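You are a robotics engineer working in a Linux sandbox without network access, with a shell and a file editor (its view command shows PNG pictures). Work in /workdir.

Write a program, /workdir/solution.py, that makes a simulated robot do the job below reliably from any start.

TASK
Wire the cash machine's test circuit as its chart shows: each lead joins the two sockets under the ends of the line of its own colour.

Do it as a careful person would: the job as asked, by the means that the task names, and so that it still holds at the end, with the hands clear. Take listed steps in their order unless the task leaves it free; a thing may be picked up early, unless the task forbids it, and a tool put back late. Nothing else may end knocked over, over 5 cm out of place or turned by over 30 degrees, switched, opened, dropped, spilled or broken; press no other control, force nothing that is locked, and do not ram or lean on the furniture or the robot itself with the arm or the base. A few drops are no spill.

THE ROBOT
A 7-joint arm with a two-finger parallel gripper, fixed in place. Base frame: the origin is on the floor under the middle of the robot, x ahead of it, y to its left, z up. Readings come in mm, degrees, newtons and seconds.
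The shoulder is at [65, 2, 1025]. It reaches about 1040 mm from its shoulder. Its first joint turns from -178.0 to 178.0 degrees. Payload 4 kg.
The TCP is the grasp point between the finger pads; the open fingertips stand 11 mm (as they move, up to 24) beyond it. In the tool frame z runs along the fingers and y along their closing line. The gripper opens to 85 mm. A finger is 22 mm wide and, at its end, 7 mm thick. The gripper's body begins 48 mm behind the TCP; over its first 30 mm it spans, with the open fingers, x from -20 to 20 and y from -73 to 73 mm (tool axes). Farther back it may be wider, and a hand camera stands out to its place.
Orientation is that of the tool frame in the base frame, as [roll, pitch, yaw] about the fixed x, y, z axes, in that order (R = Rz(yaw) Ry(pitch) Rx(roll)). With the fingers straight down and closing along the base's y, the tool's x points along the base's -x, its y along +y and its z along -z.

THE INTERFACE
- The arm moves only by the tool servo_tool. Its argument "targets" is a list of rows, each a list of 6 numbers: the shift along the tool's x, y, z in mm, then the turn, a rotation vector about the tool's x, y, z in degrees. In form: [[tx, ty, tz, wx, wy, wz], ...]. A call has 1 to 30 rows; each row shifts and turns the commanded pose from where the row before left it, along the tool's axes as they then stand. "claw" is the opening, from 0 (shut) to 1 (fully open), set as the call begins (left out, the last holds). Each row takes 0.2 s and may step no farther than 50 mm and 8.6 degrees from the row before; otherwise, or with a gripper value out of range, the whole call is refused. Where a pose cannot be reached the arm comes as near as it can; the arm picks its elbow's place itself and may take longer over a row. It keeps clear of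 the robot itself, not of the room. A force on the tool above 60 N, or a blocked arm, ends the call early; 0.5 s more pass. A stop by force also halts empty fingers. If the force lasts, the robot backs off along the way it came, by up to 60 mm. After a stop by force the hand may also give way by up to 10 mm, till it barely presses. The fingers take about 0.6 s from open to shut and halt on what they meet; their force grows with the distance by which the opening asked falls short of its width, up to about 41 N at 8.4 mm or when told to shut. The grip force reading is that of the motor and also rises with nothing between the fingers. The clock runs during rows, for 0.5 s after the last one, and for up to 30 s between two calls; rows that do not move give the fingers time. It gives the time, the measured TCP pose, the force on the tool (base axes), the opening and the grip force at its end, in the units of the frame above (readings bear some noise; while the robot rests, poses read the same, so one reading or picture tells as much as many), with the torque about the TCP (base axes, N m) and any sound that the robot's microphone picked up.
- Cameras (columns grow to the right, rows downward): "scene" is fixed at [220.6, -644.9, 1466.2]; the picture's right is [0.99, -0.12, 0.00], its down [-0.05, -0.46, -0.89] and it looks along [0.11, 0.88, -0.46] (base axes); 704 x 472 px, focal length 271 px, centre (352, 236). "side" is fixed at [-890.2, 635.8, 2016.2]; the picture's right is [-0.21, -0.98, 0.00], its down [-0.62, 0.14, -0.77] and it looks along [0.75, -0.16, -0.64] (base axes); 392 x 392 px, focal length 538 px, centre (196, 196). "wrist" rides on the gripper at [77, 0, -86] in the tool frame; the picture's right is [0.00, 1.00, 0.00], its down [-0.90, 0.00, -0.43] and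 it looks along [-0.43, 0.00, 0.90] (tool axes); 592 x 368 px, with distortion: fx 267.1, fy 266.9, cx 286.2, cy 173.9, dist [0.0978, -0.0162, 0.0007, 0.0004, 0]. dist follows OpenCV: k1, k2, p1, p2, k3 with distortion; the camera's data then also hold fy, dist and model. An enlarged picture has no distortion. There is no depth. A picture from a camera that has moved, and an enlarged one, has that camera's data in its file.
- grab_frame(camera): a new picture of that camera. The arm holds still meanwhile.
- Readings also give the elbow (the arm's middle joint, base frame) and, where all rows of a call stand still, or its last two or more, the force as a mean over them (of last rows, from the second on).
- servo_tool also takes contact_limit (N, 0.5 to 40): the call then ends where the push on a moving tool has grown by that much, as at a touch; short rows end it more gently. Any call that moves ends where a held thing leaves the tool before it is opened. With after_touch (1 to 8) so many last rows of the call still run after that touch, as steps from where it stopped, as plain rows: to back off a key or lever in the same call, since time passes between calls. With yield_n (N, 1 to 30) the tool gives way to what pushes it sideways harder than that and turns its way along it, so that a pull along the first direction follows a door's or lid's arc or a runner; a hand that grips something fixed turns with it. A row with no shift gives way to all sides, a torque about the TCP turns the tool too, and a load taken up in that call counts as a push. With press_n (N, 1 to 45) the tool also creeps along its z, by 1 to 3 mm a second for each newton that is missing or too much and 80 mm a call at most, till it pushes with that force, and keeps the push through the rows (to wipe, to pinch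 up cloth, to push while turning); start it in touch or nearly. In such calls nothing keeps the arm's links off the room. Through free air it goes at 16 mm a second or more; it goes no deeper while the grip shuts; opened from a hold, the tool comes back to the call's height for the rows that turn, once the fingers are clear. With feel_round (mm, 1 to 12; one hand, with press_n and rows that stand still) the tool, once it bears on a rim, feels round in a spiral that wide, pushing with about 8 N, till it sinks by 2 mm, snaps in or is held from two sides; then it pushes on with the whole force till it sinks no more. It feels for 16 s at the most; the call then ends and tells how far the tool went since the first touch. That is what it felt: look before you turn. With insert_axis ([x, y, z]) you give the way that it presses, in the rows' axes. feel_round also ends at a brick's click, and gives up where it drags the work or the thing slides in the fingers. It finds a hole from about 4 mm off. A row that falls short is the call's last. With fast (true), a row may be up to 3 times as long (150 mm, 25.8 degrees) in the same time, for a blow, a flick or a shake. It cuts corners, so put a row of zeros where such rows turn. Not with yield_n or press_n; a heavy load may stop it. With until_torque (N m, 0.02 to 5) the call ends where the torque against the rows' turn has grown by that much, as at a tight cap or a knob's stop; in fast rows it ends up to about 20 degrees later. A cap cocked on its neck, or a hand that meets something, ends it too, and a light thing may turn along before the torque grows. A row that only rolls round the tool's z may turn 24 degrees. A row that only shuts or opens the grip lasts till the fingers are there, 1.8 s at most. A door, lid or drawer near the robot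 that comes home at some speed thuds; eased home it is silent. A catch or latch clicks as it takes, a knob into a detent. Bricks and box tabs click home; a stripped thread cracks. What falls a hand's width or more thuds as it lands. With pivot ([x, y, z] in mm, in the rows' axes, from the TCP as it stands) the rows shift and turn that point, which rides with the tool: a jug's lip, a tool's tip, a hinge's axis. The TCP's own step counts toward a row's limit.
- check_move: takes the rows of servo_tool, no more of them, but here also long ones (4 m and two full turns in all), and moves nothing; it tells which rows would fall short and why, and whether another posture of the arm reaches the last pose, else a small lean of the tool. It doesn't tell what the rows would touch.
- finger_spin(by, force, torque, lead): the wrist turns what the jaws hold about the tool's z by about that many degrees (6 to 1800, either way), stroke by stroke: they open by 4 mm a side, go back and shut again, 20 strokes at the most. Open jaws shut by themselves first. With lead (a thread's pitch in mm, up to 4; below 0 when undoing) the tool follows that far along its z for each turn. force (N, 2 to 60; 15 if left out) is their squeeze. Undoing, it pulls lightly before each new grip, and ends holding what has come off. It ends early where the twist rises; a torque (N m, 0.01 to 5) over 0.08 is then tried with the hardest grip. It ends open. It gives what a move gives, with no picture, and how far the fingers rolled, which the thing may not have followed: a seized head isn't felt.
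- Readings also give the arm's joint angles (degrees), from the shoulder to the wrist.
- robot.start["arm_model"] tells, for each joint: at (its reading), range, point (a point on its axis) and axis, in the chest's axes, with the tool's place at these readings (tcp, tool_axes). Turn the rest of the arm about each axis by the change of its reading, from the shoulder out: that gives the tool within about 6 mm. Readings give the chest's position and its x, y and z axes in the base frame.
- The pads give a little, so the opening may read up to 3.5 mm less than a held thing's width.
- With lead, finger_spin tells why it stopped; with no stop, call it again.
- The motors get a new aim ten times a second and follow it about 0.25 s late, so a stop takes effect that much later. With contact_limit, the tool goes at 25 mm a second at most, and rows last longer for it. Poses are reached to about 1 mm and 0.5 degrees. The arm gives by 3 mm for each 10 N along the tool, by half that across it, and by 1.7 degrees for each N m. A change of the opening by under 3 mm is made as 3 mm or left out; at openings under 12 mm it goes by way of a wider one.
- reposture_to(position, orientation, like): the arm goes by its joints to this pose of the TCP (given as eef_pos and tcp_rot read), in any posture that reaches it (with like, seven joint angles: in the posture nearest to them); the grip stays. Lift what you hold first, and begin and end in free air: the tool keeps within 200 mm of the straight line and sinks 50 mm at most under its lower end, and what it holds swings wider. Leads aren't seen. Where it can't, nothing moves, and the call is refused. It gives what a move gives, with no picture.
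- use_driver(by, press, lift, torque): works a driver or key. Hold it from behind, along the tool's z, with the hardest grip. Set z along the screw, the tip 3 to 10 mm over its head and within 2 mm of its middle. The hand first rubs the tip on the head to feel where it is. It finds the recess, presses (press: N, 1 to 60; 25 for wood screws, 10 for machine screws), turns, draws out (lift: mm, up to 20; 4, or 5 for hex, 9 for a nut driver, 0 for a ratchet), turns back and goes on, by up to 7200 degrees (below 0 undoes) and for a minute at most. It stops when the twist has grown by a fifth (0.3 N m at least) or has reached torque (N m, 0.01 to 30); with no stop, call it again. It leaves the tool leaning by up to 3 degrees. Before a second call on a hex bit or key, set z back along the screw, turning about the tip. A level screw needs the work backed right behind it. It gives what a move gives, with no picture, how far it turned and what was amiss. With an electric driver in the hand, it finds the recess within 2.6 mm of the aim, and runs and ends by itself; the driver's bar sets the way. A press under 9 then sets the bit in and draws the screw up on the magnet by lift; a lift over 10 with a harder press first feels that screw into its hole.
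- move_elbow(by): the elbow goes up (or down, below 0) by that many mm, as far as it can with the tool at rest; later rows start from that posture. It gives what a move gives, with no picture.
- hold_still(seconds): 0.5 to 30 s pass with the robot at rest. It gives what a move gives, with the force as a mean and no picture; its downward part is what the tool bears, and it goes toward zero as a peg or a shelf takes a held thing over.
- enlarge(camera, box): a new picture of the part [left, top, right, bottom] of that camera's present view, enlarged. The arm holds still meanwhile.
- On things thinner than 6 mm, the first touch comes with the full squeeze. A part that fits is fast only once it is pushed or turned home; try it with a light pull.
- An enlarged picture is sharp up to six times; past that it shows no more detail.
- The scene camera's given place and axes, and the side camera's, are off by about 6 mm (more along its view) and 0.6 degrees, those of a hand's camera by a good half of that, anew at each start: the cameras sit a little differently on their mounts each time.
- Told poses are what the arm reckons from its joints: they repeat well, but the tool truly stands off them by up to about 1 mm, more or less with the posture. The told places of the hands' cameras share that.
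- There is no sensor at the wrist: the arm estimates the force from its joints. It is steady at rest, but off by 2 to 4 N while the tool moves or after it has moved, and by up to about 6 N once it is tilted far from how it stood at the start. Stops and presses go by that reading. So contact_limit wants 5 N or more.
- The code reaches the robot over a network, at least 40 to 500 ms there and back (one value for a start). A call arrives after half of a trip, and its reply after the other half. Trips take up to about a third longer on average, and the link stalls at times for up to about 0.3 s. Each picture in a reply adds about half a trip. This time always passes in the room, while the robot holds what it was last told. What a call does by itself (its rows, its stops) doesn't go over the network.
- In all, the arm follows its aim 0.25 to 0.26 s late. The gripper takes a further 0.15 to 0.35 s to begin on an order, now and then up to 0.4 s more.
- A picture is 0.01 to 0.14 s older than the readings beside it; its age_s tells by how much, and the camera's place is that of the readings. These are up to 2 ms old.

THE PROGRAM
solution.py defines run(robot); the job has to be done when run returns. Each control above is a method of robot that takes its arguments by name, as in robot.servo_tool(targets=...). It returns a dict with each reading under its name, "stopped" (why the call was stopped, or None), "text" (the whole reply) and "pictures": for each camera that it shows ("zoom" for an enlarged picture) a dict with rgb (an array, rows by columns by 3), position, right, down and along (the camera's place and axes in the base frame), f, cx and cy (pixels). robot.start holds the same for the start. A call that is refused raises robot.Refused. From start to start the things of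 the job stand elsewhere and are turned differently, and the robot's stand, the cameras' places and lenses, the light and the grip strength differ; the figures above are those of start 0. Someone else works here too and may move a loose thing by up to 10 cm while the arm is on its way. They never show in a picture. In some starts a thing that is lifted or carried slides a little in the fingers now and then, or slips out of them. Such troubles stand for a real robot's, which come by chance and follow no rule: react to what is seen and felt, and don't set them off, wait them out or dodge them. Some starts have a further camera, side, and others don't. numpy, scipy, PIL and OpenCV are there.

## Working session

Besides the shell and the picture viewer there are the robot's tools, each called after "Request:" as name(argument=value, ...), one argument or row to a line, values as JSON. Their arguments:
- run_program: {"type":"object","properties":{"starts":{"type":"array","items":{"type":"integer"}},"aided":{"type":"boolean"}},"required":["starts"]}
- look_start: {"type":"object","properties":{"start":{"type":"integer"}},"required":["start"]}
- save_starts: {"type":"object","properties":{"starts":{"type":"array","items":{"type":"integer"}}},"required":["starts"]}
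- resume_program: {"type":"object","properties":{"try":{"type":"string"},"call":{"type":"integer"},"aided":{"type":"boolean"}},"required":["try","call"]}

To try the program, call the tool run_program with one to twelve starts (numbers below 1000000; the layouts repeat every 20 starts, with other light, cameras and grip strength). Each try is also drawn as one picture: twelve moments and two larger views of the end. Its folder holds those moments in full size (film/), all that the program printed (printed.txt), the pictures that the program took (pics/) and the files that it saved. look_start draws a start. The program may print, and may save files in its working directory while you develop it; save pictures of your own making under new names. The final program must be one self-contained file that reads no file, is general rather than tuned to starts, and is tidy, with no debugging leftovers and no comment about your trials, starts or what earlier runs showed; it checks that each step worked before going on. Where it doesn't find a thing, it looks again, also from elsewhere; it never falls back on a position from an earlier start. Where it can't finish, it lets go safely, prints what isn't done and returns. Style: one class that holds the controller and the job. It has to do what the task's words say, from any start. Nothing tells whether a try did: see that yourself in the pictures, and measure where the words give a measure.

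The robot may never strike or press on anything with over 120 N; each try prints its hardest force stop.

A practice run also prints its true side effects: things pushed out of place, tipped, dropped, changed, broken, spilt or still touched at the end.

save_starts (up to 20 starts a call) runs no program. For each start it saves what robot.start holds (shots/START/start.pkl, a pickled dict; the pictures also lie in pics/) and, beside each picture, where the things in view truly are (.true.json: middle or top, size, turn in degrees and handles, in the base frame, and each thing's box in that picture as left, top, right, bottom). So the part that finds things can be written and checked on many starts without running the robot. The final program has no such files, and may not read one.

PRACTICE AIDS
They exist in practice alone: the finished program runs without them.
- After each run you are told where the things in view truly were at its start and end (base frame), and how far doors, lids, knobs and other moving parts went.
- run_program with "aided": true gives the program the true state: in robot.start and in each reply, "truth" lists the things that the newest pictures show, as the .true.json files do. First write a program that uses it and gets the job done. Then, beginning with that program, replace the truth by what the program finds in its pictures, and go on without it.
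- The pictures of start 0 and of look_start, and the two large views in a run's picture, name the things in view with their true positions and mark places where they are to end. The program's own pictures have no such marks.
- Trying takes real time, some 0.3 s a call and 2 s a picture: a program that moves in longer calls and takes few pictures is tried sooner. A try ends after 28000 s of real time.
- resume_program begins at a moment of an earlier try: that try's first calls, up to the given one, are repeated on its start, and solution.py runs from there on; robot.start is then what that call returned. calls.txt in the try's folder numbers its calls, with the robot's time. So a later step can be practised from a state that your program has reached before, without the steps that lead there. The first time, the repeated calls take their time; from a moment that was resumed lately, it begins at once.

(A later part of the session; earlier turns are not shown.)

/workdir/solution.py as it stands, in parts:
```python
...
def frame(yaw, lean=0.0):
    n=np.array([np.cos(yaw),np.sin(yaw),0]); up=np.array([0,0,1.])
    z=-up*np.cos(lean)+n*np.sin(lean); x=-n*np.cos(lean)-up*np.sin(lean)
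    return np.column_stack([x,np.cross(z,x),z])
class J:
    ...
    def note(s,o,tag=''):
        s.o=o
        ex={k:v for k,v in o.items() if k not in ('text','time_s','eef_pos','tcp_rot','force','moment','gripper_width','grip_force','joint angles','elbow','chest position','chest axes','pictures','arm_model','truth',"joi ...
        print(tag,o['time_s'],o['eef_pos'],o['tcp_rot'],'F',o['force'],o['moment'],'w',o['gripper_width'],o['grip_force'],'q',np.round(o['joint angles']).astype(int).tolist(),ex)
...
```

```bash
cd /workdir && grep -v "^go" runs/006_start0/printed.txt | cut -c1-420 | head -110
```

```text
 60.0 [342.1, 435.4, 804.0] [-179.9, 0.0, -134.7] F [-0.8, -0.8, 0.2] [0.14, -0.24, -0.04] w 12.1 40.7 q [74, 46, 29, 90, 153, -51, 10] {'mean force': [-0.81, -0.74, 0.16]}
   pre [ 0.1  2.1  0.3 -0.6]
feel 64.3 [351.2, 449.7, 805.5] [-179.4, -2.7, -135.1] F [-2.4, -0.8, -0.8] [0.06, -0.32, -0.02] w 12.1 40.8 q [74, 49, 30, 83, 154, -58, 8] {'stopped': 'stopped in row 5: it sank and bears again, or is held from two sides; the commanded pose is now the measured one', 'mean force': [-6.17, -5.1, 2.99], 'the tool went since the first touch': [4.4, 4.7, 0.9], 'stopped in row 5': 'it sank and bears again, or is held fro
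  ==== 0 0 [-0.3 16.6  0.9 -2.3] 3.0
time_s: 64.3
eef_pos: [351.2, 449.7, 805.5]
tcp_rot: [-179.4, -2.7, -135.1]
force: [-2.4, -0.8, -0.8]
mean force: [-6.17, -5.1, 2.99]
moment: [0.06, -0.32, -0.02]
gripper_width: 12.1
grip_force: 40.8
joint angles: [73.5, 49.2, 29.7, 83.1, 154.0, -57.5, 7.6]
elbow: [157.1, 305.0, 1298.0]
joints allow a turn about the tool's z of: [210.0, -180.0]
the tool went since the first touch: [4.4, 4.7, 0.9]
chest position: [-0.1, 0.0, 1025.0]
chest axes: [[1.0, 0.0, 0.0], [0.0, 1.0, 0.0], [0.0, 0.0, 1.0]]
stopped in row 5: it sank and bears again, or is held from two sides; the commanded pose is now the measured one
  ---- [-0.3 16.3  0.8  4.5]
  ---- [-0.1 11.5  1.6  2.8]
  ---- [-0.5  5.   0.7 -0.7]
  ---- [-0.4  1.2  0.7 -0.4]
   pre [-0.1  2.1  1.6  0.8]
feel 72.4 [350.9, 449.0, 805.8] [-179.7, -2.8, -134.9] F [-3.3, 0.7, 0.8] [-0.14, -0.41, 0.09] w 12.1 41.1 q [73, 49, 30, 83, 154, -58, 8] {'stopped': 'stopped in row 5: it sank and bears again, or is held from two sides; the commanded pose is now the measured one', 'mean force': [-7.14, -3.86, 3.63], 'the tool went since the first touch': [4.2, 4.4, 0.7], 'stopped in row 5': 'it sank and bears again, or is held from
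  ==== 0 2 [ 0.  15.9  1.2 -1.8] 2.7
  ---- [ 0.  15.6  1.   5. ]
  ---- [ 0.1  8.9  1.8 -0.4]
  ---- [ 0.   3.8  1.2 -1.3]
  ---- [-0.4  0.2  0.9 -0.9]
   pre [ 0.3  2.  -1.9 -0.8]
feel 82.6 [350.5, 447.8, 806.3] [179.9, -2.3, -134.4] F [-2.7, -0.4, 0.6] [0.07, -0.44, 0.03] w 12.1 40.6 q [73, 49, 30, 84, 153, -57, 9] {'stopped': 'stopped in row 5: it sank and bears again, or is held from two sides; the commanded pose is now the measured one', 'mean force': [-8.01, -5.7, 3.58], 'the tool went since the first touch': [6.3, 6.4, 3.1], 'stopped in row 5': 'it sank and bears again, or is held from t
  ==== 0 -2 [ 0.6 14.7  1.7 -2.2] 4.4
  ---- [ 0.5 14.5  1.6  5. ]
  ---- [ 0.7  7.6  1.4 -1. ]
  ---- [-0.1  3.8  1.5 -1. ]
  ---- [ 0.6 -0.4  0.8 -1.3]
   pre [ 2.2  1.8  2.9 -0.5]
feel 98.5 [350.2, 448.6, 806.7] [-179.4, -4.0, -135.2] F [-1.5, -0.4, 0.4] [0.0, -0.38, 0.05] w 12.1 40.9 q [74, 50, 30, 82, 154, -60, 8] {'stopped': 'stopped in row 5: it sank and bears again, or is held from two sides; the commanded pose is now the measured one', 'mean force': [-7.51, -7.13, 1.27], 'the tool went since the first touch': [3.0, 3.9, 0.7], 'stopped in row 5': 'it sank and bears again, or is held from 
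  ==== 2 2 [-0.2 15.1  2.1 -1.3] 8.5
  ---- [-0.2 14.9  1.9  5.2]
  ---- [-0.5  7.   1.6  0.6]
  ---- [-0.4  3.6  1.9  0.4]
  ---- [-0.3 -0.2  2.1  0.1]
   pre [-0.2  1.4  3.7 -1.4]
feel 111.1 [350.3, 449.2, 806.8] [-178.6, -4.4, -135.4] F [-3.1, -0.3, 0.1] [-0.04, -0.54, 0.03] w 12.1 41.1 q [74, 50, 31, 81, 154, -61, 7] {'stopped': 'stopped in row 5: it sank and bears again, or is held from two sides; the commanded pose is now the measured one', 'mean force': [-8.17, -6.96, 0.84], 'the tool went since the first touch': [2.9, 3.8, 0.9], 'stopped in row 5': 'it sank and bears again, or is held fr
  ==== 0 3.5 [-0.6 15.6  2.2 -2.4] 5.6
  ---- [-0.6 15.4  2.1  4.2]
  ---- [-0.4  7.6  2.2 -1.1]
  ---- [-0.3  4.   2.1 -1. ]
  ---- [-0.7 -0.1  2.1 -0.9]
   pre [-2.4  2.2 -2.5 -2.1]
feel 121.7 [351.6, 449.4, 806.0] [179.8, -2.6, -134.7] F [-3.9, -0.2, -0.7] [-0.02, -0.66, -0.07] w 12.1 40.6 q [73, 49, 30, 83, 152, -58, 10] {'stopped': 'stopped in row 5: it sank and bears again, or is held from two sides; the commanded pose is now the measured one', 'mean force': [-9.83, -5.29, 2.13], 'the tool went since the first touch': [9.9, 5.0, 3.5], 'stopped in row 5': 'it sank and bears again, or is held 
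  ==== -2.5 -2.5 [ 0.2 16.6  1.4 -2.9] 4.4
  ---- [ 0.2 16.4  1.3  3.6]
  ---- [ 0.3  8.9  1.9 -2.4]
  ---- [ 0.1  5.3  1.1 -1.8]
  ---- [-0.2  1.   1.6 -2. ]
   pre [ 0.6  1.6 -3.9 -2.3]
feel 132.1 [351.9, 449.6, 806.0] [-180.0, -2.4, -134.5] F [-3.3, -0.9, 0.3] [-0.09, -0.57, -0.01] w 12.1 40.6 q [74, 49, 30, 84, 152, -57, 10] {'stopped': 'stopped in row 5: it sank and bears again, or is held from two sides; the commanded pose is now the measured one', 'mean force': [-8.62, -6.89, 2.48], 'the tool went since the first touch': [7.4, 7.3, 5.6], 'stopped in row 5': 'it sank and bears again, or is held 
  ==== 0 -4 [ 0.3 17.   1.4 -3. ] 5.0
  ---- [ 0.3 16.7  1.2  3.9]
  ---- [ 0.4 11.6  1.8  0.9]
  ---- [ 0.2  5.5  1.1 -1.9]
  ---- [ 0.7  0.9  1.3 -2.2]
   pre [ 3.8  2.5  0.2 -0.3]
feel 141.9 [350.5, 448.3, 806.9] [-179.7, -3.5, -134.5] F [-1.9, -0.9, -0.8] [0.03, -0.22, 0.04] w 12.1 40.9 q [74, 50, 31, 82, 153, -59, 9] {'stopped': 'stopped in row 5: it sank and bears again, or is held from two sides; the commanded pose is now the measured one', 'mean force': [-7.53, -4.62, 1.09], 'the tool went since the first touch': [4.2, 8.3, 2.8], 'stopped in row 5': 'it sank and bears again, or is held fr
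  ==== 4 0 [ 0.2 15.1  2.3 -2. ] 4.2
  ---- [ 0.2 14.9  2.2  4.3]
  ---- [-0.5  7.2  2.1 -0.9]
  ---- [ 0.   3.5  2.1 -0.3]
  ---- [ 0.3  0.   2.3 -0.6]
```

```bash
cd /workdir && cat > w/p1.py <<'EOF'
"""Wire the test circuit as its chart shows."""
import cv2
import numpy as np
from scipy.optimize import least_squares
from scipy.spatial.transform import Rotation

# The rig's frame: origin on the board under the middle of the socket row;
# x along the row to the right, y into the panel, z up.  Lengths in mm, angles in degrees.
PITCH, SOCKET_Z = 48.0, 30.0
SOCKETS = np.array([[(k - 3.5) * PITCH, 0.0, SOCKET_Z] for k in range(8)])
BUTTON = np.array([48.0, 28.0, 62.0])
BENCH_Z = 755.0
FINGER_REACH = 24.0
EX, EY, EZ = np.eye(3)


def turn_z(angle):
    return Rotation.from_euler("z", angle, degrees=True).as_matrix()


def tool_axes(heading, lean=0.0):
    """Fingers down, the tool's -x along the heading (0 faces the panel), leaning that way by lean."""
    facing = np.array([[0.0, -1.0, 0.0], [-1.0, 0.0, 0.0], [0.0, 0.0, -1.0]])
    return turn_z(heading) @ Rotation.from_euler("x", lean, degrees=True).as_matrix() @ facing


def project(view, points):
    """Pixels of points."""
    q = (np.asarray(points, float) - view["at"]) @ view["axes"].T
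    depth = np.maximum(q[..., 2], 1.0)
    x, y = np.clip(q[..., 0] / depth, -2, 2), np.clip(q[..., 1] / depth, -2, 2)
    k1, k2, p1, p2, _ = view["dist"]
    r2 = x * x + y * y
    gain = 1 + r2 * (k1 + k2 * np.minimum(r2, 2.0))
    x, y = (x * gain + 2 * p1 * x * y + p2 * (r2 + 2 * x * x),
            y * gain + p1 * (r2 + 2 * y * y) + 2 * p2 * x * y)
    lens = view["lens"]
    return np.stack([lens[0, 2] + lens[0, 0] * x, lens[1, 2] + lens[1, 1] * y], -1)


def cast(view, pixels, axis, level):
    """Where the rays of pixels meet the plane on which that coordinate has that level."""
    flat = cv2.undistortPoints(np.asarray(pixels, float).reshape(-1, 1, 2), view["lens"], view["dist"])[:, 0]
    rays = np.c_[flat, np.ones(len(flat))] @ view["axes"]
    return view["at"] + rays * ((level - view["at"][axis]) / rays[:, axis])[:, None]


def sample(image, pixels):
    pixels = pixels.astype(np.float32)
    return cv2.remap(image, pixels[..., 0], pixels[..., 1], cv2.INTER_LINEAR)


def grid(centre, across, down, width, height, step):
    """Points of a rectangle about a centre, as rows and columns."""
    a = np.arange(-round(width / 2 / step), round(width / 2 / step) + 1) * step
    b = np.arange(-round(height / 2 / step), round(height / 2 / step) + 1) * step
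    return centre + a[None, :, None] * across + b[:, None, None] * down


class Wiring:
    def __init__(self, robot):
        self.robot = robot
        self.reading = robot.start
        self.rig = np.zeros(4)          # x, y, z and turn of the rig's frame in the base frame
        self.cam_error = np.zeros(6)    # shift and turn of the hand camera, in its own axes
        self.aim = self.base_pose()
        self.heading, self.lean = 0.0, 0.0

    # ---- frames and pictures

    def base_pose(self):
        return (np.array(self.reading["eef_pos"], float),
                Rotation.from_euler("xyz", self.reading["tcp_rot"], degrees=True).as_matrix())

    def to_base(self, place, axes):
        turn = turn_z(self.rig[3])
        return turn @ place + self.rig[:3], turn @ axes

    def pose(self):
        """The measured place and axes of the tool in the rig's frame."""
        place, axes = self.base_pose()
        turn = turn_z(self.rig[3])
        return turn.T @ (place - self.rig[:3]), turn.T @ axes

    def view(self, picture, rig=None, cam_error=None):
        """A picture with its camera's corrected place and axes in the rig's frame."""
        rig = self.rig if rig is None else rig
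        error = self.cam_error if cam_error is None else cam_error
        axes = np.array([picture["right"], picture["down"], picture["along"]], float)
        at = np.array(picture["position"], float) + error[:3] @ axes
        axes = Rotation.from_rotvec(error[3:], degrees=True).as_matrix() @ axes
        turn = turn_z(rig[3])
        lens = np.array([[picture["f"], 0, picture["cx"] - 0.5],
                         [0, picture.get("fy", picture["f"]), picture["cy"] - 0.5], [0, 0, 1.0]])
        return {"at": (at - rig[:3]) @ turn, "axes": axes @ turn, "lens": lens, "rgb": picture["rgb"],
                "dist": np.array(picture.get("dist", np.zeros(5)), float)}

    def photo(self, points=None):
        """A picture from the hand camera: whole, or enlarged to hold the given points."""
        if points is None:
            return self.robot.grab_frame(camera="wrist")["pictures"]["wrist"]
        pixels = project(self.hand_view(), points).reshape(-1, 2)
        size = np.array(self.robot.start["pictures"]["wrist"]["rgb"].shape[1::-1])
        low, high = np.clip(pixels.min(0), 0, size), np.clip(pixels.max(0), 0, size)
        half = size / 2 * np.clip(((high - low) / size).max(), 1 / 6, 0.98)
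        middle = np.clip((low + high) / 2, half, size - half)
        box = [int(round(v)) for v in (*(middle - half), *(middle + half))]
        return self.robot.enlarge(camera="wrist", box=box)["pictures"]["zoom"]

    def hand_view(self):
        """The hand camera as it stands now, without a picture."""
        first = self.robot.start["pictures"]["wrist"]
        start_axes = Rotation.from_euler("xyz", self.robot.start["tcp_rot"], degrees=True).as_matrix()
        place, axes = self.base_pose()
        turn = axes @ start_axes.T
        moved = {key: turn @ first[key] for key in ("right", "down", "along")}
        moved["position"] = place + turn @ (first["position"] - np.array(self.robot.start["eef_pos"]))
        return self.view({**first, **moved})

    # ---- moving

    def send(self, poses, **options):
        """Servo through poses of the base frame; False where the arm was stopped or fell short."""
        for first in range(0, len(poses), 30):
            rows = []
            for place, axes in poses[first:first + 30]:
                spin = Rotation.from_matrix(self.aim[1].T @ axes).as_rotvec(degrees=True)
                rows.append([float(v) for v in (*(self.aim[1].T @ (place - self.aim[0])), *spin)])
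                self.aim = place, axes
            self.reading = self.robot.servo_tool(targets=rows, **options)
            if self.reading["stopped"] or "out of reach" in self.reading["text"]:
                self.aim = self.base_pose()
                return False
        return True

    def go(self, *stops, step=35.0, opening=None, **options):
        """Move through stops, each (place, heading) or (place, heading, lean), in the rig's frame."""
        turn = turn_z(self.rig[3])
        place, axes = turn.T @ (self.aim[0] - self.rig[:3]), turn.T @ self.aim[1]
        now = np.degrees(np.arctan2(-axes[1, 1], -axes[0, 1]))
        heading = self.heading + (now - self.heading + 180) % 360 - 180
        lean = np.degrees(np.arcsin(-axes[2, 0]))
        state, poses = np.array([*place, heading, lean]), []
        for place, heading, *lean in stops:
            goal = np.array([*place, heading, *(lean or [0.0])], float)
            count = max(np.linalg.norm((goal - state)[:3]) / step, np.linalg.norm((goal - state)[3:]) / 7, 1)
            for s in np.linspace(state, goal, int(np.ceil(count)) + 1)[1:]:
                poses.append(self.to_base(s[:3], tool_axes(s[3], s[4])))
            state = goal
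        if opening is not None:
            options["claw"] = opening / 85
        self.heading = state[3]
        return self.send(poses, **options)

    def reposture(self, place, lean):
        """Take the posture with the wrist turned over, in which the last joint is at mid range for plugging."""
        place, axes = self.to_base(place, tool_axes(0, lean))
        bearing = np.degrees(np.arctan2(place[1], place[0]))
        self.reading = self.robot.reposture_to(
            position=place.tolist(), orientation=Rotation.from_matrix(axes).as_euler("xyz", degrees=True).tolist(),
            like=[bearing + 45, 25, 55, 95, 150, -60, 30])
        self.aim, self.heading = (place, axes), 0.0

    # ---- finding the rig

    def rough_places(self):
        """Places in reach, best first, where the pictures show something like the panel's green button."""
        found = []
        for picture in self.robot.start["pictures"].values():
            view = self.view(picture, np.zeros(4), np.zeros(6))
            red, green, blue = cv2.split(cv2.GaussianBlur(view["rgb"].astype(np.float32), (0, 0), 0.7))
            mask = (green > 1.12 * red) & (green > 1.6 * blue) & (green > 45)
            count, _, _, middles = cv2.connectedComponentsWithStats(mask.astype(np.uint8))
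            if count > 1:
                found += [p for p in cast(view, middles[1:], 2, BENCH_Z + BUTTON[2]) if 400 < np.hypot(*p[:2]) < 900]
        return sorted(found, key=lambda p: -sum(np.linalg.norm(p - q) < 50 for q in found))

    def socket_row(self, picture):
        """The rig's frame from a row of eight evenly spaced white rings, or None."""
        view = self.view(picture)
        red, _, blue = cv2.split(cv2.GaussianBlur(view["rgb"].astype(np.float32), (0, 0), 1.0))
        paleness = (blue + 5) / (red + 5)
        ring = 16 * view["lens"][0, 0] / np.linalg.norm(view["at"])
        wood = cv2.medianBlur(np.clip(paleness * 160, 0, 255).astype(np.uint8), int(ring * 1.5) * 2 + 1) / 160
        mask = (paleness > 1.3 * wood) & (red > 0.6 * cv2.blur(red, (int(2 * ring),) * 2))
        _, _, stats, middles = cv2.connectedComponentsWithStats(mask.astype(np.uint8))
        fits = (stats[:, 4] > 0.1 * ring ** 2) & (stats[:, 2:4].max(1) < 1.7 * ring)
        if fits.sum() < 8:
            return None
        points = cast(view, middles[fits], 2, SOCKET_Z)
        best, row = 4.0, None
        for a in points:
            for b in points[(points[:, 0] > a[0] + 150) & (abs(np.linalg.norm(points - a, axis=1) / PITCH - 7) < 2)]:
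                misses = np.linalg.norm(np.linspace(a, b, 8)[:, None] - points, axis=2).min(1)
                if np.sort(misses)[-2] < best:
                    best, row = np.sort(misses)[-2], np.array([a, b])
        if row is None:
            return None
        a, b = view["at"] + (row - view["at"]) * 7 * PITCH / np.linalg.norm(row[1] - row[0])
        origin, _ = self.to_base((a + b) / 2 - SOCKET_Z * EZ, np.eye(3))
        return np.array([*origin, self.rig[3] + np.degrees(np.arctan2(b[1] - a[1], b[0] - a[0]))])

    def find_rig(self):
        for place in self.rough_places():
            self.rig = np.array([0, 0, BENCH_Z, np.degrees(np.arctan2(place[1], place[0] - 60)) - 90])
            self.rig[:2] = (place - turn_z(self.rig[3]) @ BUTTON)[:2]
            self.reposture(np.array([0, -190.0, 340]), 20)
            self.go(([0, -160, 280], 0, 28), opening=85)
            rig = self.socket_row(self.photo([[x, y, SOCKET_Z] for x in (-240, 240) for y in (-90, 90)]))
            if rig is not None:
                self.rig = rig
                return True
        return False
EOF
cat > w/d1.py <<'EOF'

import pickle
def run(robot):
    j=Wiring(robot); log=[]
    ph=j.photo
    def shot(name,pts=None):
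        p=ph(pts); log.append((name,p,dict(j.reading))); 
        o=j.reading; print(name,o['time_s'],j.pose()[0].round(1),np.round(o['joint angles']).astype(int).tolist(),o['stopped'],'out of reach' in o['text']); return p
    j.photo=lambda pts=None: shot('look',pts)
    ok=j.find_rig(); print(ok,j.rig.round(1))
    if ok:
        j.go(([0,-110,170],0,30)); shot('chart',[[x,56,z] for x in (-200,200) for z in (30,100)]); shot('chartfull')
        for x,y,z,h,l in [(-170,-90,110,-40,30),(-90,-80,100,0,10),(0,-70,90,0,30),(90,-80,100,0,10),(170,-90,110,40,30)]:
            j.go(([x,y,z],h,l)); shot('cal')
        j.go(([0,-80,40],0),opening=0); shot('closed')
        j.go(([0,-80,14],0),step=2,contact_limit=6); print('touch',j.pose()[0].round(2),j.reading['eef_pos']); shot('touch')
        j.go(([0,-80,60],0),opening=12); shot('gap')
        for x in (-260,0,260):
            j.go(([x,-80,220],0),opening=85); shot('survey')
    pickle.dump((j.rig,log),open('log.pkl','wb'))
EOF
cat w/p1.py w/d1.py > solution.py; python3 -c "
import solution as s; print(s.tool_axes(0,30).round(2), s.tool_axes(90).round(2))"
```

```text
[[ 0.   -1.    0.  ]
 [-0.87  0.    0.5 ]
 [-0.5   0.   -0.87]] [[ 1. -0.  0.]
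 [-0. -1.  0.]
 [ 0.  0. -1.]]
```

Request:
run_program(
  starts=[0,9],
)

```text
start 0: the program crashed; ended at 0 s after 1 calls; force stops 0; side effects: none; picture: runs/007_start0/film.png
truly, at the start (base frame, mm): red lead middle [611.0, 125.0, 758.0]; red plug middle [514.0, 155.0, 762.0], turned 59.0 degrees; red plug middle [539.0, 196.0, 762.0], turned 59.0 degrees; yellow lead middle [257.0, 506.0, 762.0]; yellow plug middle [312.0, 434.0, 762.0], turned 37.0 degrees; yellow plug middle [351.0, 463.0, 762.0], turned 37.0 degrees; black lead middle [206.0, 566.0, 758.0]; black plug middle [214.0, 465.0, 762.0], turned 18.0 degrees; black plug middle [260.0, 479.0, 762.0], turned 18.0 degrees; blue lead middle [702.0, 93.0, 759.0]; blue plug middle [631.0, 164.0, 763.0], turned 31.0 degrees; blue plug middle [673.0, 193.0, 762.0], turned 26.0 degrees
truly, at the end (base frame, mm): red lead middle [611.0, 125.0, 758.0]; red plug middle [514.0, 155.0, 762.0], turned 59.0 degrees; red plug middle [539.0, 196.0, 762.0], turned 59.0 degrees; yellow lead middle [257.0, 506.0, 762.0]; yellow plug middle [312.0, 434.0, 762.0], turned 37.0 degrees; yellow plug middle [351.0, 463.0, 762.0], turned 37.0 degrees; black lead middle [206.0, 566.0, 758.0]; black plug middle [214.0, 465.0, 762.0], turned 18.0 degrees; black plug middle [260.0, 479.0, 762.0], turned 18.0 degrees; blue lead middle [702.0, 93.0, 759.0]; blue plug middle [631.0, 164.0, 763.0], turned 31.0 degrees; blue plug middle [673.0, 193.0, 762.0], turned 26.0 degrees
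Traceback (most recent call last):
  File "solution.py", line 223, in run
    ok=j.find_rig(); print(ok,j.rig.round(1))
  File "solution.py", line 207, in find_rig
    self.reposture(np.array([0, -190.0, 340]), 20)
    ~~~~~~~~~~~~~~^^^^^^^^^^^^^^^^^^^^^^^^^^^^^^^^
  File "solution.py", line 159, in reposture
    self.reading = self.robot.reposture_to(
                   ~~~~~~~~~~~~~~~~~~~~~~~^
Refused: it found no way there; nothing moved

start 9: the program crashed; ended at 0 s after 1 calls; force stops 0; side effects: none; picture: runs/007_start9/film.png
truly, at the start (base frame, mm): red lead middle [631.0, 131.0, 758.0]; red plug middle [540.0, 170.0, 762.0], turned 52.0 degrees; red plug middle [566.0, 211.0, 762.0], turned 51.0 degrees; yellow lead middle [273.0, 516.0, 758.0]; yellow plug middle [286.0, 414.0, 762.0], turned 20.0 degrees; yellow plug middle [330.0, 433.0, 762.0], turned 21.0 degrees; black lead middle [213.0, 566.0, 760.0]; black plug middle [282.0, 489.0, 763.0], turned 54.0 degrees; black plug middle [311.0, 535.0, 762.0], turned 56.0 degrees; blue lead middle [667.0, 51.0, 760.0]; blue plug middle [572.0, 103.0, 762.0], turned 51.0 degrees; blue plug middle [620.0, 137.0, 762.0], turned 45.0 degrees
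truly, at the end (base frame, mm): red lead middle [631.0, 131.0, 758.0]; red plug middle [540.0, 170.0, 762.0], turned 52.0 degrees; red plug middle [566.0, 211.0, 762.0], turned 51.0 degrees; yellow lead middle [273.0, 516.0, 758.0]; yellow plug middle [286.0, 414.0, 762.0], turned 20.0 degrees; yellow plug middle [330.0, 433.0, 762.0], turned 21.0 degrees; black lead middle [213.0, 566.0, 760.0]; black plug middle [282.0, 489.0, 763.0], turned 54.0 degrees; black plug middle [311.0, 535.0, 762.0], turned 56.0 degrees; blue lead middle [667.0, 51.0, 760.0]; blue plug middle [572.0, 103.0, 762.0], turned 51.0 degrees; blue plug middle [620.0, 137.0, 762.0], turned 45.0 degrees
Traceback (most recent call last):
  File "solution.py", line 223, in run
    ok=j.find_rig(); print(ok,j.rig.round(1))
  File "solution.py", line 207, in find_rig
    self.reposture(np.array([0, -190.0, 340]), 20)
    ~~~~~~~~~~~~~~^^^^^^^^^^^^^^^^^^^^^^^^^^^^^^^^
  File "solution.py", line 159, in reposture
    self.reading = self.robot.reposture_to(
                   ~~~~~~~~~~~~~~~~~~~~~~~^
Refused: it found no way there; nothing moved
```

```bash
cd /workdir && cat w/p1.py > solution.py; cat >> solution.py <<'EOF'
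def run(robot):
    import time
    j=Wiring(robot)
    place=j.rough_places()[0]
    j.rig = np.array([0, 0, BENCH_Z, np.degrees(np.arctan2(place[1], place[0] - 60)) - 90])
    j.rig[:2] = (place - turn_z(j.rig[3]) @ BUTTON)[:2]
    j.rig[:2]=turn_z(j.rig[3])[:2,1]*0+[60,0]
    print(robot.start['joint angles'])
    for r,z,l in [(300,380,0),(340,380,0),(380,380,0),(340,330,0),(380,330,0),(420,330,0),(420,280,0)]:
        t=time.time()
        try:
            j.reposture(np.array([0,r,z]),l); print('OK',r,z,l,j.reading['time_s'],j.reading['joint angles'],j.reading['stopped'],round(time.time()-t,1)); break
        except robot.Refused as e: print('no',r,z,l,e,round(time.time()-t,1))
EOF
```

```text
(no output)
```

Request:
run_program(
  starts=[0,9,12,18],
  aided=true,
)

```text
start 0: the program ran to its end; ended at 13 s after 3 calls; force stops 0; side effects: none; picture: runs/008_start0/film.png
truly, at the start (base frame, mm): red lead middle [611.0, 125.0, 758.0]; red plug middle [514.0, 155.0, 762.0], turned 59.0 degrees; red plug middle [539.0, 196.0, 762.0], turned 59.0 degrees; yellow lead middle [257.0, 506.0, 762.0]; yellow plug middle [312.0, 434.0, 762.0], turned 37.0 degrees; yellow plug middle [351.0, 463.0, 762.0], turned 37.0 degrees; black lead middle [206.0, 566.0, 758.0]; black plug middle [214.0, 465.0, 762.0], turned 18.0 degrees; black plug middle [260.0, 479.0, 762.0], turned 18.0 degrees; blue lead middle [702.0, 93.0, 759.0]; blue plug middle [631.0, 164.0, 763.0], turned 31.0 degrees; blue plug middle [673.0, 193.0, 762.0], turned 26.0 degrees
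truly, at the end (base frame, mm): red lead middle [611.0, 125.0, 758.0]; red plug middle [514.0, 155.0, 762.0], turned 59.0 degrees; red plug middle [539.0, 196.0, 762.0], turned 59.0 degrees; yellow lead middle [257.0, 506.0, 762.0]; yellow plug middle [312.0, 434.0, 762.0], turned 37.0 degrees; yellow plug middle [351.0, 463.0, 762.0], turned 37.0 degrees; black lead middle [206.0, 566.0, 758.0]; black plug middle [214.0, 465.0, 762.0], turned 18.0 degrees; black plug middle [260.0, 479.0, 762.0], turned 18.0 degrees; blue lead middle [702.0, 93.0, 759.0]; blue plug middle [631.0, 164.0, 763.0], turned 31.0 degrees; blue plug middle [673.0, 193.0, 762.0], turned 26.0 degrees
[109.6, -29.1, 69.6, 91.4, 27.5, 98.6, 141.7]
no 300 380 0 it found no way there; nothing moved 0.1
no 340 380 0 it found no way there; nothing moved 0.4
OK 380 380 0 12.4 [95.1, 18.1, 78.8, 81.9, 162.3, -94.3, 20.8] None 2.3

start 9: the program ran to its end; ended at 17 s after 3 calls; force stops 0; side effects: none; picture: runs/008_start9/film.png
truly, at the start (base frame, mm): red lead middle [631.0, 131.0, 758.0]; red plug middle [540.0, 170.0, 762.0], turned 52.0 degrees; red plug middle [566.0, 211.0, 762.0], turned 51.0 degrees; yellow lead middle [273.0, 516.0, 758.0]; yellow plug middle [286.0, 414.0, 762.0], turned 20.0 degrees; yellow plug middle [330.0, 433.0, 762.0], turned 21.0 degrees; black lead middle [213.0, 566.0, 760.0]; black plug middle [282.0, 489.0, 763.0], turned 54.0 degrees; black plug middle [311.0, 535.0, 762.0], turned 56.0 degrees; blue lead middle [667.0, 51.0, 760.0]; blue plug middle [572.0, 103.0, 762.0], turned 51.0 degrees; blue plug middle [620.0, 137.0, 762.0], turned 45.0 degrees
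truly, at the end (base frame, mm): red lead middle [631.0, 131.0, 758.0]; red plug middle [540.0, 170.0, 762.0], turned 52.0 degrees; red plug middle [566.0, 211.0, 762.0], turned 51.0 degrees; yellow lead middle [273.0, 516.0, 758.0]; yellow plug middle [286.0, 414.0, 762.0], turned 20.0 degrees; yellow plug middle [330.0, 433.0, 762.0], turned 21.0 degrees; black lead middle [213.0, 566.0, 760.0]; black plug middle [282.0, 489.0, 763.0], turned 54.0 degrees; black plug middle [311.0, 535.0, 762.0], turned 56.0 degrees; blue lead middle [667.0, 51.0, 760.0]; blue plug middle [572.0, 103.0, 762.0], turned 51.0 degrees; blue plug middle [620.0, 137.0, 762.0], turned 45.0 degrees
[-131.8, -36.4, -76.9, 89.7, -35.7, 97.9, -127.8]
no 300 380 0 it found no way there; nothing moved 0.1
no 340 380 0 it found no way there; nothing moved 0.5
OK 380 380 0 16.6 [92.7, 24.3, 90.7, 82.0, 155.3, -97.6, 29.0] None 3.0

start 12: the program ran to its end; ended at 14 s after 2 calls; force stops 0; side effects: none; picture: runs/008_start12/film.png
truly, at the start (base frame, mm): red lead middle [643.0, -69.0, 758.0]; red plug middle [551.0, -23.0, 762.0], turned 50.0 degrees; red plug middle [583.0, 13.0, 762.0], turned 50.0 degrees; yellow lead middle [236.0, 410.0, 758.0]; yellow plug middle [280.0, 318.0, 762.0], turned 39.0 degrees; yellow plug middle [317.0, 349.0, 762.0], turned 39.0 degrees; black lead middle [209.0, 488.0, 760.0]; black plug middle [253.0, 398.0, 762.0], turned 39.0 degrees; black plug middle [291.0, 427.0, 762.0], turned 40.0 degrees; blue lead middle [732.0, -26.0, 758.0]; blue plug middle [638.0, 14.0, 762.0], turned 54.0 degrees; blue plug middle [667.0, 52.0, 762.0], turned 54.0 degrees
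truly, at the end (base frame, mm): red lead middle [643.0, -69.0, 758.0]; red plug middle [551.0, -23.0, 762.0], turned 50.0 degrees; red plug middle [583.0, 13.0, 762.0], turned 50.0 degrees; yellow lead middle [236.0, 410.0, 758.0]; yellow plug middle [280.0, 318.0, 762.0], turned 39.0 degrees; yellow plug middle [317.0, 349.0, 762.0], turned 39.0 degrees; black lead middle [209.0, 488.0, 760.0]; black plug middle [253.0, 398.0, 762.0], turned 39.0 degrees; black plug middle [291.0, 427.0, 762.0], turned 40.0 degrees; blue lead middle [732.0, -26.0, 758.0]; blue plug middle [638.0, 14.0, 762.0], turned 54.0 degrees; blue plug middle [667.0, 52.0, 762.0], turned 54.0 degrees
[80.1, 6.7, -0.7, 89.3, 0.1, 84.0, 99.1]
no 300 380 0 it found no way there; nothing moved 0.1
OK 340 380 0 14.2 [102.6, 11.6, 90.0, 88.2, 168.2, -91.9, 16.6] None 2.7

start 18: the program ran to its end; ended at 14 s after 1 calls; force stops 0; side effects: none; picture: runs/008_start18/film.png
truly, at the start (base frame, mm): red lead middle [641.0, 78.0, 758.0]; red plug middle [600.0, 171.0, 762.0], turned 10.0 degrees; red plug middle [647.0, 179.0, 762.0], turned 10.0 degrees; yellow lead middle [360.0, 381.0, 758.0]; yellow plug middle [431.0, 308.0, 762.0], turned 58.0 degrees; yellow plug middle [456.0, 349.0, 762.0], turned 58.0 degrees; black lead middle [349.0, 513.0, 758.0]; black plug middle [384.0, 418.0, 762.0], turned 34.0 degrees; black plug middle [424.0, 444.0, 762.0], turned 34.0 degrees; blue lead middle [797.0, 44.0, 758.0]; blue plug middle [734.0, 124.0, 762.0], turned 24.0 degrees; blue plug middle [778.0, 144.0, 762.0], turned 24.0 degrees
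truly, at the end (base frame, mm): red lead middle [641.0, 78.0, 758.0]; red plug middle [600.0, 171.0, 762.0], turned 10.0 degrees; red plug middle [647.0, 179.0, 762.0], turned 10.0 degrees; yellow lead middle [360.0, 381.0, 758.0]; yellow plug middle [431.0, 308.0, 762.0], turned 58.0 degrees; yellow plug middle [456.0, 349.0, 762.0], turned 58.0 degrees; black lead middle [349.0, 513.0, 758.0]; black plug middle [384.0, 418.0, 762.0], turned 34.0 degrees; black plug middle [424.0, 444.0, 762.0], turned 34.0 degrees; blue lead middle [797.0, 44.0, 758.0]; blue plug middle [734.0, 124.0, 762.0], turned 24.0 degrees; blue plug middle [778.0, 144.0, 762.0], turned 24.0 degrees
[8.8, 21.7, -28.9, 65.3, 10.3, 95.5, 145.0]
OK 300 380 0 14.3 [105.1, 25.0, 117.5, 93.7, 157.7, -97.8, 36.1] None 2.7
```

View /workdir/runs/008_start12/film.png

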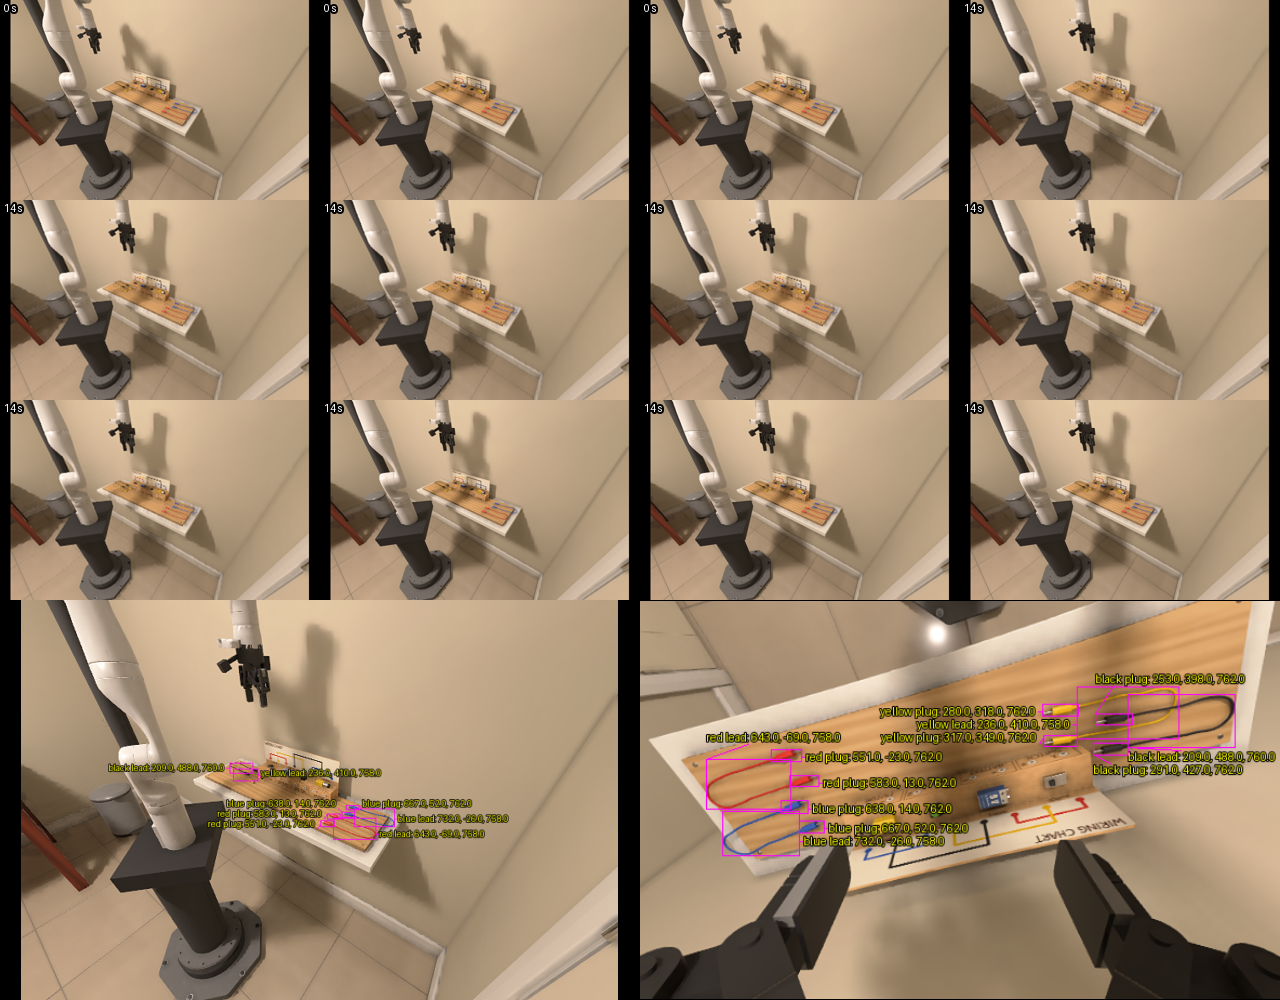

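```bash
cd /workdir && python3 - <<'EOF'
s=open('w/p1.py').read()
a=s.index('    def reposture('); b=s.index('    # ---- finding the rig')
s=s[:a]+'''    def reposture(self):
        """Take the posture with the wrist turned over, in which the last joint is at mid range for plugging."""
        bearing = self.rig[3] + 90
        _, axes = self.to_base(np.zeros(3), tool_axes(0))
        angles = Rotation.from_matrix(axes).as_euler("xyz", degrees=True).tolist()
        for height in (360, 300, 420):
            for reach in (380, 400, 350, 420, 440):
                place = turn_z(bearing) @ [reach, 0, 0] + [SHOULDER_X, 0, self.rig[2] + height]
                try:
                    self.reading = self.robot.reposture_to(position=place.tolist(), orientation=angles,
                                                           like=[bearing + 45, 25, 55, 95, 150, -60, 30])
                except self.robot.Refused:
                    continue
                self.aim, self.heading = self.base_pose(), 0.0
                if not self.reading["stopped"]:
                    return True
        return False

'''+s[b:]
s=s.replace("self.reposture(np.array([0, -190.0, 340]), 20)","self.reposture()").replace("place[0] - 60","place[0] - SHOULDER_X").replace("BENCH_Z = 755.0","BENCH_Z = 755.0\nSHOULDER_X = 60.0")
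open('w/p1.py','w').write(s)
EOF
cat w/p1.py w/d1.py > solution.py
```

```text
(no output)
```

Request:
run_program(
  starts=[0,17],
)

```text
start 0: the program ran to its end; ended at 54 s after 31 calls; force stops 0; side effects: none; picture: runs/009_start0/film.png
truly, at the start (base frame, mm): red lead middle [611.0, 125.0, 758.0]; red plug middle [514.0, 155.0, 762.0], turned 59.0 degrees; red plug middle [539.0, 196.0, 762.0], turned 59.0 degrees; yellow lead middle [257.0, 506.0, 762.0]; yellow plug middle [312.0, 434.0, 762.0], turned 37.0 degrees; yellow plug middle [351.0, 463.0, 762.0], turned 37.0 degrees; black lead middle [206.0, 566.0, 758.0]; black plug middle [214.0, 465.0, 762.0], turned 18.0 degrees; black plug middle [260.0, 479.0, 762.0], turned 18.0 degrees; blue lead middle [702.0, 93.0, 759.0]; blue plug middle [631.0, 164.0, 763.0], turned 31.0 degrees; blue plug middle [673.0, 193.0, 762.0], turned 26.0 degrees
truly, at the end (base frame, mm): red lead middle [611.0, 125.0, 758.0]; red plug middle [514.0, 155.0, 762.0], turned 59.0 degrees; red plug middle [539.0, 196.0, 762.0], turned 59.0 degrees; yellow lead middle [257.0, 506.0, 762.0]; yellow plug middle [312.0, 434.0, 762.0], turned 37.0 degrees; yellow plug middle [351.0, 463.0, 762.0], turned 37.0 degrees; black lead middle [206.0, 566.0, 758.0]; black plug middle [214.0, 465.0, 762.0], turned 18.0 degrees; black plug middle [260.0, 479.0, 762.0], turned 18.0 degrees; blue lead middle [702.0, 93.0, 759.0]; blue plug middle [631.0, 164.0, 763.0], turned 31.0 degrees; blue plug middle [673.0, 193.0, 762.0], turned 26.0 degrees
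look 25.1 [  19.3 -144.2  311.7] [104, 52, 126, 106, 124, -97, 59] None True
True [453.2 377.6 752.7 -44.6]
chart 27.0 [   0.4 -110.6  169.5] [100, 61, 111, 132, 95, -81, 85] None False
chartfull 27.0 [   0.4 -110.6  169.5] [100, 61, 111, 132, 95, -81, 85] None False
cal 30.5 [ -78.4 -100.6  142.2] [108, 92, 129, 127, 91, -101, 43] None True
cal 32.2 [-90.4 -80.6 100.3] [101, 80, 108, 110, 97, -98, 57] None False
cal 33.9 [  0.4 -69.9  89.8] [93, 82, 106, 130, 77, -93, 82] None False
cal 35.4 [ 90.4 -80.1 100.5] [76, 78, 106, 109, 97, -99, 80] None False
cal 37.7 [170.  -89.8 110.9] [50, 62, 83, 107, 95, -98, 139] None False
closed 40.2 [  0.3 -80.1  39.5] [87, 77, 92, 103, 104, -88, 62] None False
touch [ -0.14 -79.44  27.21] [397.3, 321.2, 779.9]
touch 43.0 [ -0.1 -79.4  27.2] [87, 78, 90, 104, 102, -87, 62] stopped in row 9: the force on the tool changed by as much as was asked; the commanded pose now lies on the row's line, as far along as the tool got False
gap 44.6 [  0.7 -80.3  60.1] [87, 74, 93, 103, 106, -89, 61] None False
survey 48.5 [-259.2  -80.5  221.4] [108, 47, 73, 77, 136, -86, 6] None False
survey 51.0 [  1.3 -80.6 220.2] [85, 39, 73, 90, 141, -79, 37] None False
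survey 53.5 [260.8 -81.2 218.5] [46, 46, 65, 73, 139, -85, 60] None False

start 17: the program ran to its end; ended at 47 s after 28 calls; force stops 0; side effects: none; picture: runs/009_start17/film.png
truly, at the start (base frame, mm): red lead middle [580.0, -15.0, 758.0]; red plug middle [494.0, 39.0, 762.0], turned 44.0 degrees; red plug middle [529.0, 73.0, 762.0], turned 44.0 degrees; yellow lead middle [73.0, 460.0, 758.0]; yellow plug middle [143.0, 387.0, 762.0], turned 57.0 degrees; yellow plug middle [169.0, 427.0, 762.0], turned 57.0 degrees; black lead middle [226.0, 386.0, 758.0]; black plug middle [297.0, 310.0, 762.0], turned 81.0 degrees; black plug middle [305.0, 357.0, 762.0], turned 81.0 degrees; blue lead middle [691.0, 30.0, 758.0]; blue plug middle [598.0, 71.0, 762.0], turned 52.0 degrees; blue plug middle [627.0, 109.0, 762.0], turned 52.0 degrees
truly, at the end (base frame, mm): red lead middle [580.0, -15.0, 758.0]; red plug middle [494.0, 39.0, 762.0], turned 44.0 degrees; red plug middle [529.0, 73.0, 762.0], turned 44.0 degrees; yellow lead middle [73.0, 460.0, 758.0]; yellow plug middle [143.0, 387.0, 762.0], turned 57.0 degrees; yellow plug middle [169.0, 427.0, 762.0], turned 57.0 degrees; black lead middle [226.0, 386.0, 758.0]; black plug middle [297.0, 310.0, 762.0], turned 81.0 degrees; black plug middle [305.0, 357.0, 762.0], turned 81.0 degrees; blue lead middle [691.0, 30.0, 758.0]; blue plug middle [598.0, 71.0, 762.0], turned 52.0 degrees; blue plug middle [627.0, 109.0, 762.0], turned 52.0 degrees
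look 18.0 [   0.6 -160.1  279.7] [107, 60, 149, 130, 124, -100, 76] None False
True [417.8 274.2 754.5 -44.9]
chart 19.5 [   1.4 -110.7  170.1] [90, 56, 124, 144, 107, -88, 109] None False
chartfull 19.5 [   1.4 -110.7  170.1] [90, 56, 124, 144, 107, -88, 109] None False
cal 21.0 [ -10.3 -109.3  166.3] [84, 72, 136, 145, 109, -109, 109] None True
cal 22.7 [-90.2 -79.6  99.9] [102, 76, 112, 128, 105, -96, 75] None False
cal 25.3 [  0.6 -67.7  90.6] [77, 88, 122, 145, 89, -117, 106] None False
cal 26.8 [ 90.8 -79.8 100.2] [69, 74, 108, 122, 103, -98, 100] None False
cal 28.9 [170.  -90.  109.8] [37, 57, 80, 113, 105, -97, 155] None False
closed 31.3 [ -0.7 -80.3  39.4] [85, 73, 94, 121, 107, -85, 81] None False
touch [ 1.000e-02 -7.970e+01  2.535e+01] [361.5, 217.8, 779.8]
touch 34.0 [  0.  -79.7  25.3] [84, 74, 92, 122, 105, -83, 82] stopped in row 10: the force on the tool changed by as much as was asked; the commanded pose now lies on the row's line, as far along as the tool got False
gap 35.5 [ -0.2 -80.8  60.1] [85, 70, 96, 121, 109, -85, 81] None False
survey 41.4 [-260.3  -78.7  218.4] [98, 21, 33, 98, 168, -65, -17] None False
survey 44.4 [ -1.1 -80.3 219.8] [68, 15, 40, 107, 170, -62, 21] None False
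survey 46.8 [259.6 -80.3 220.5] [30, 31, 42, 85, 159, -72, 60] None False
```

```bash
cd /workdir && python3 - <<'EOF'
s=open('w/p1.py').read()
s=s.replace("self.go(([0, -160, 280], 0, 28), opening=85)","self.go(([0, -90, 260], 0, 10), opening=85)")
open('w/p1.py','w').write(s)
EOF
cat > w/d1.py <<'EOF'

import pickle
def run(robot):
    j=Wiring(robot); log=[]
    ph=j.photo
    def shot(name,pts=None):
        p=ph(pts); log.append((name,p,dict(j.reading))); 
        o=j.reading
        if name in('look','touch') or o['stopped'] or 'out of reach' in o['text']: print(name,o['time_s'],j.pose()[0].round(1),np.round(o['joint angles']).astype(int).tolist(),bool(o['stopped']),'out of reach' in o['text'])
        return p
    j.photo=lambda pts=None: shot('look',pts)
    ok=j.find_rig(); print(ok,j.rig.round(1))
    if ok:
        for x in (-260,260,0):
            j.go(([x,-50,220],0),opening=85); shot('survey')
        j.go(([0,-25,220],0)); shot('chart',[[x,y,z] for x in (-200,200) for y,z in ((0,20),(56,100))])
        for x,y,z,h,ks in [(-130,-55,90,-55,[0,1,2,3]),(-144,-30,60,0,[0,1]),(0,-30,60,0,[3,4]),(144,-30,60,0,[6,7]),(130,-55,90,55,[4,5,6,7])]:
            j.go(([x,y,z],h)); shot('cal',[SOCKETS[k]+[a,0,b] for k in ks for a in (-16,16) for b in (-16,16)])
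        j.go(([0,-80,90],0),([0,-80,36],0),opening=0); shot('closed')
        j.go(([0,-80,14],0),step=2,contact_limit=6); shot('touch')
        j.go(([0,-80,60],0),opening=12); shot('gap',[j.pose()[0]+[a,b,-20] for a in (-20,20) for b in (-30,40)])
    pickle.dump((j.rig,log),open('log.pkl','wb'))
EOF
cat w/p1.py w/d1.py > solution.py
```

```text
(no output)
```

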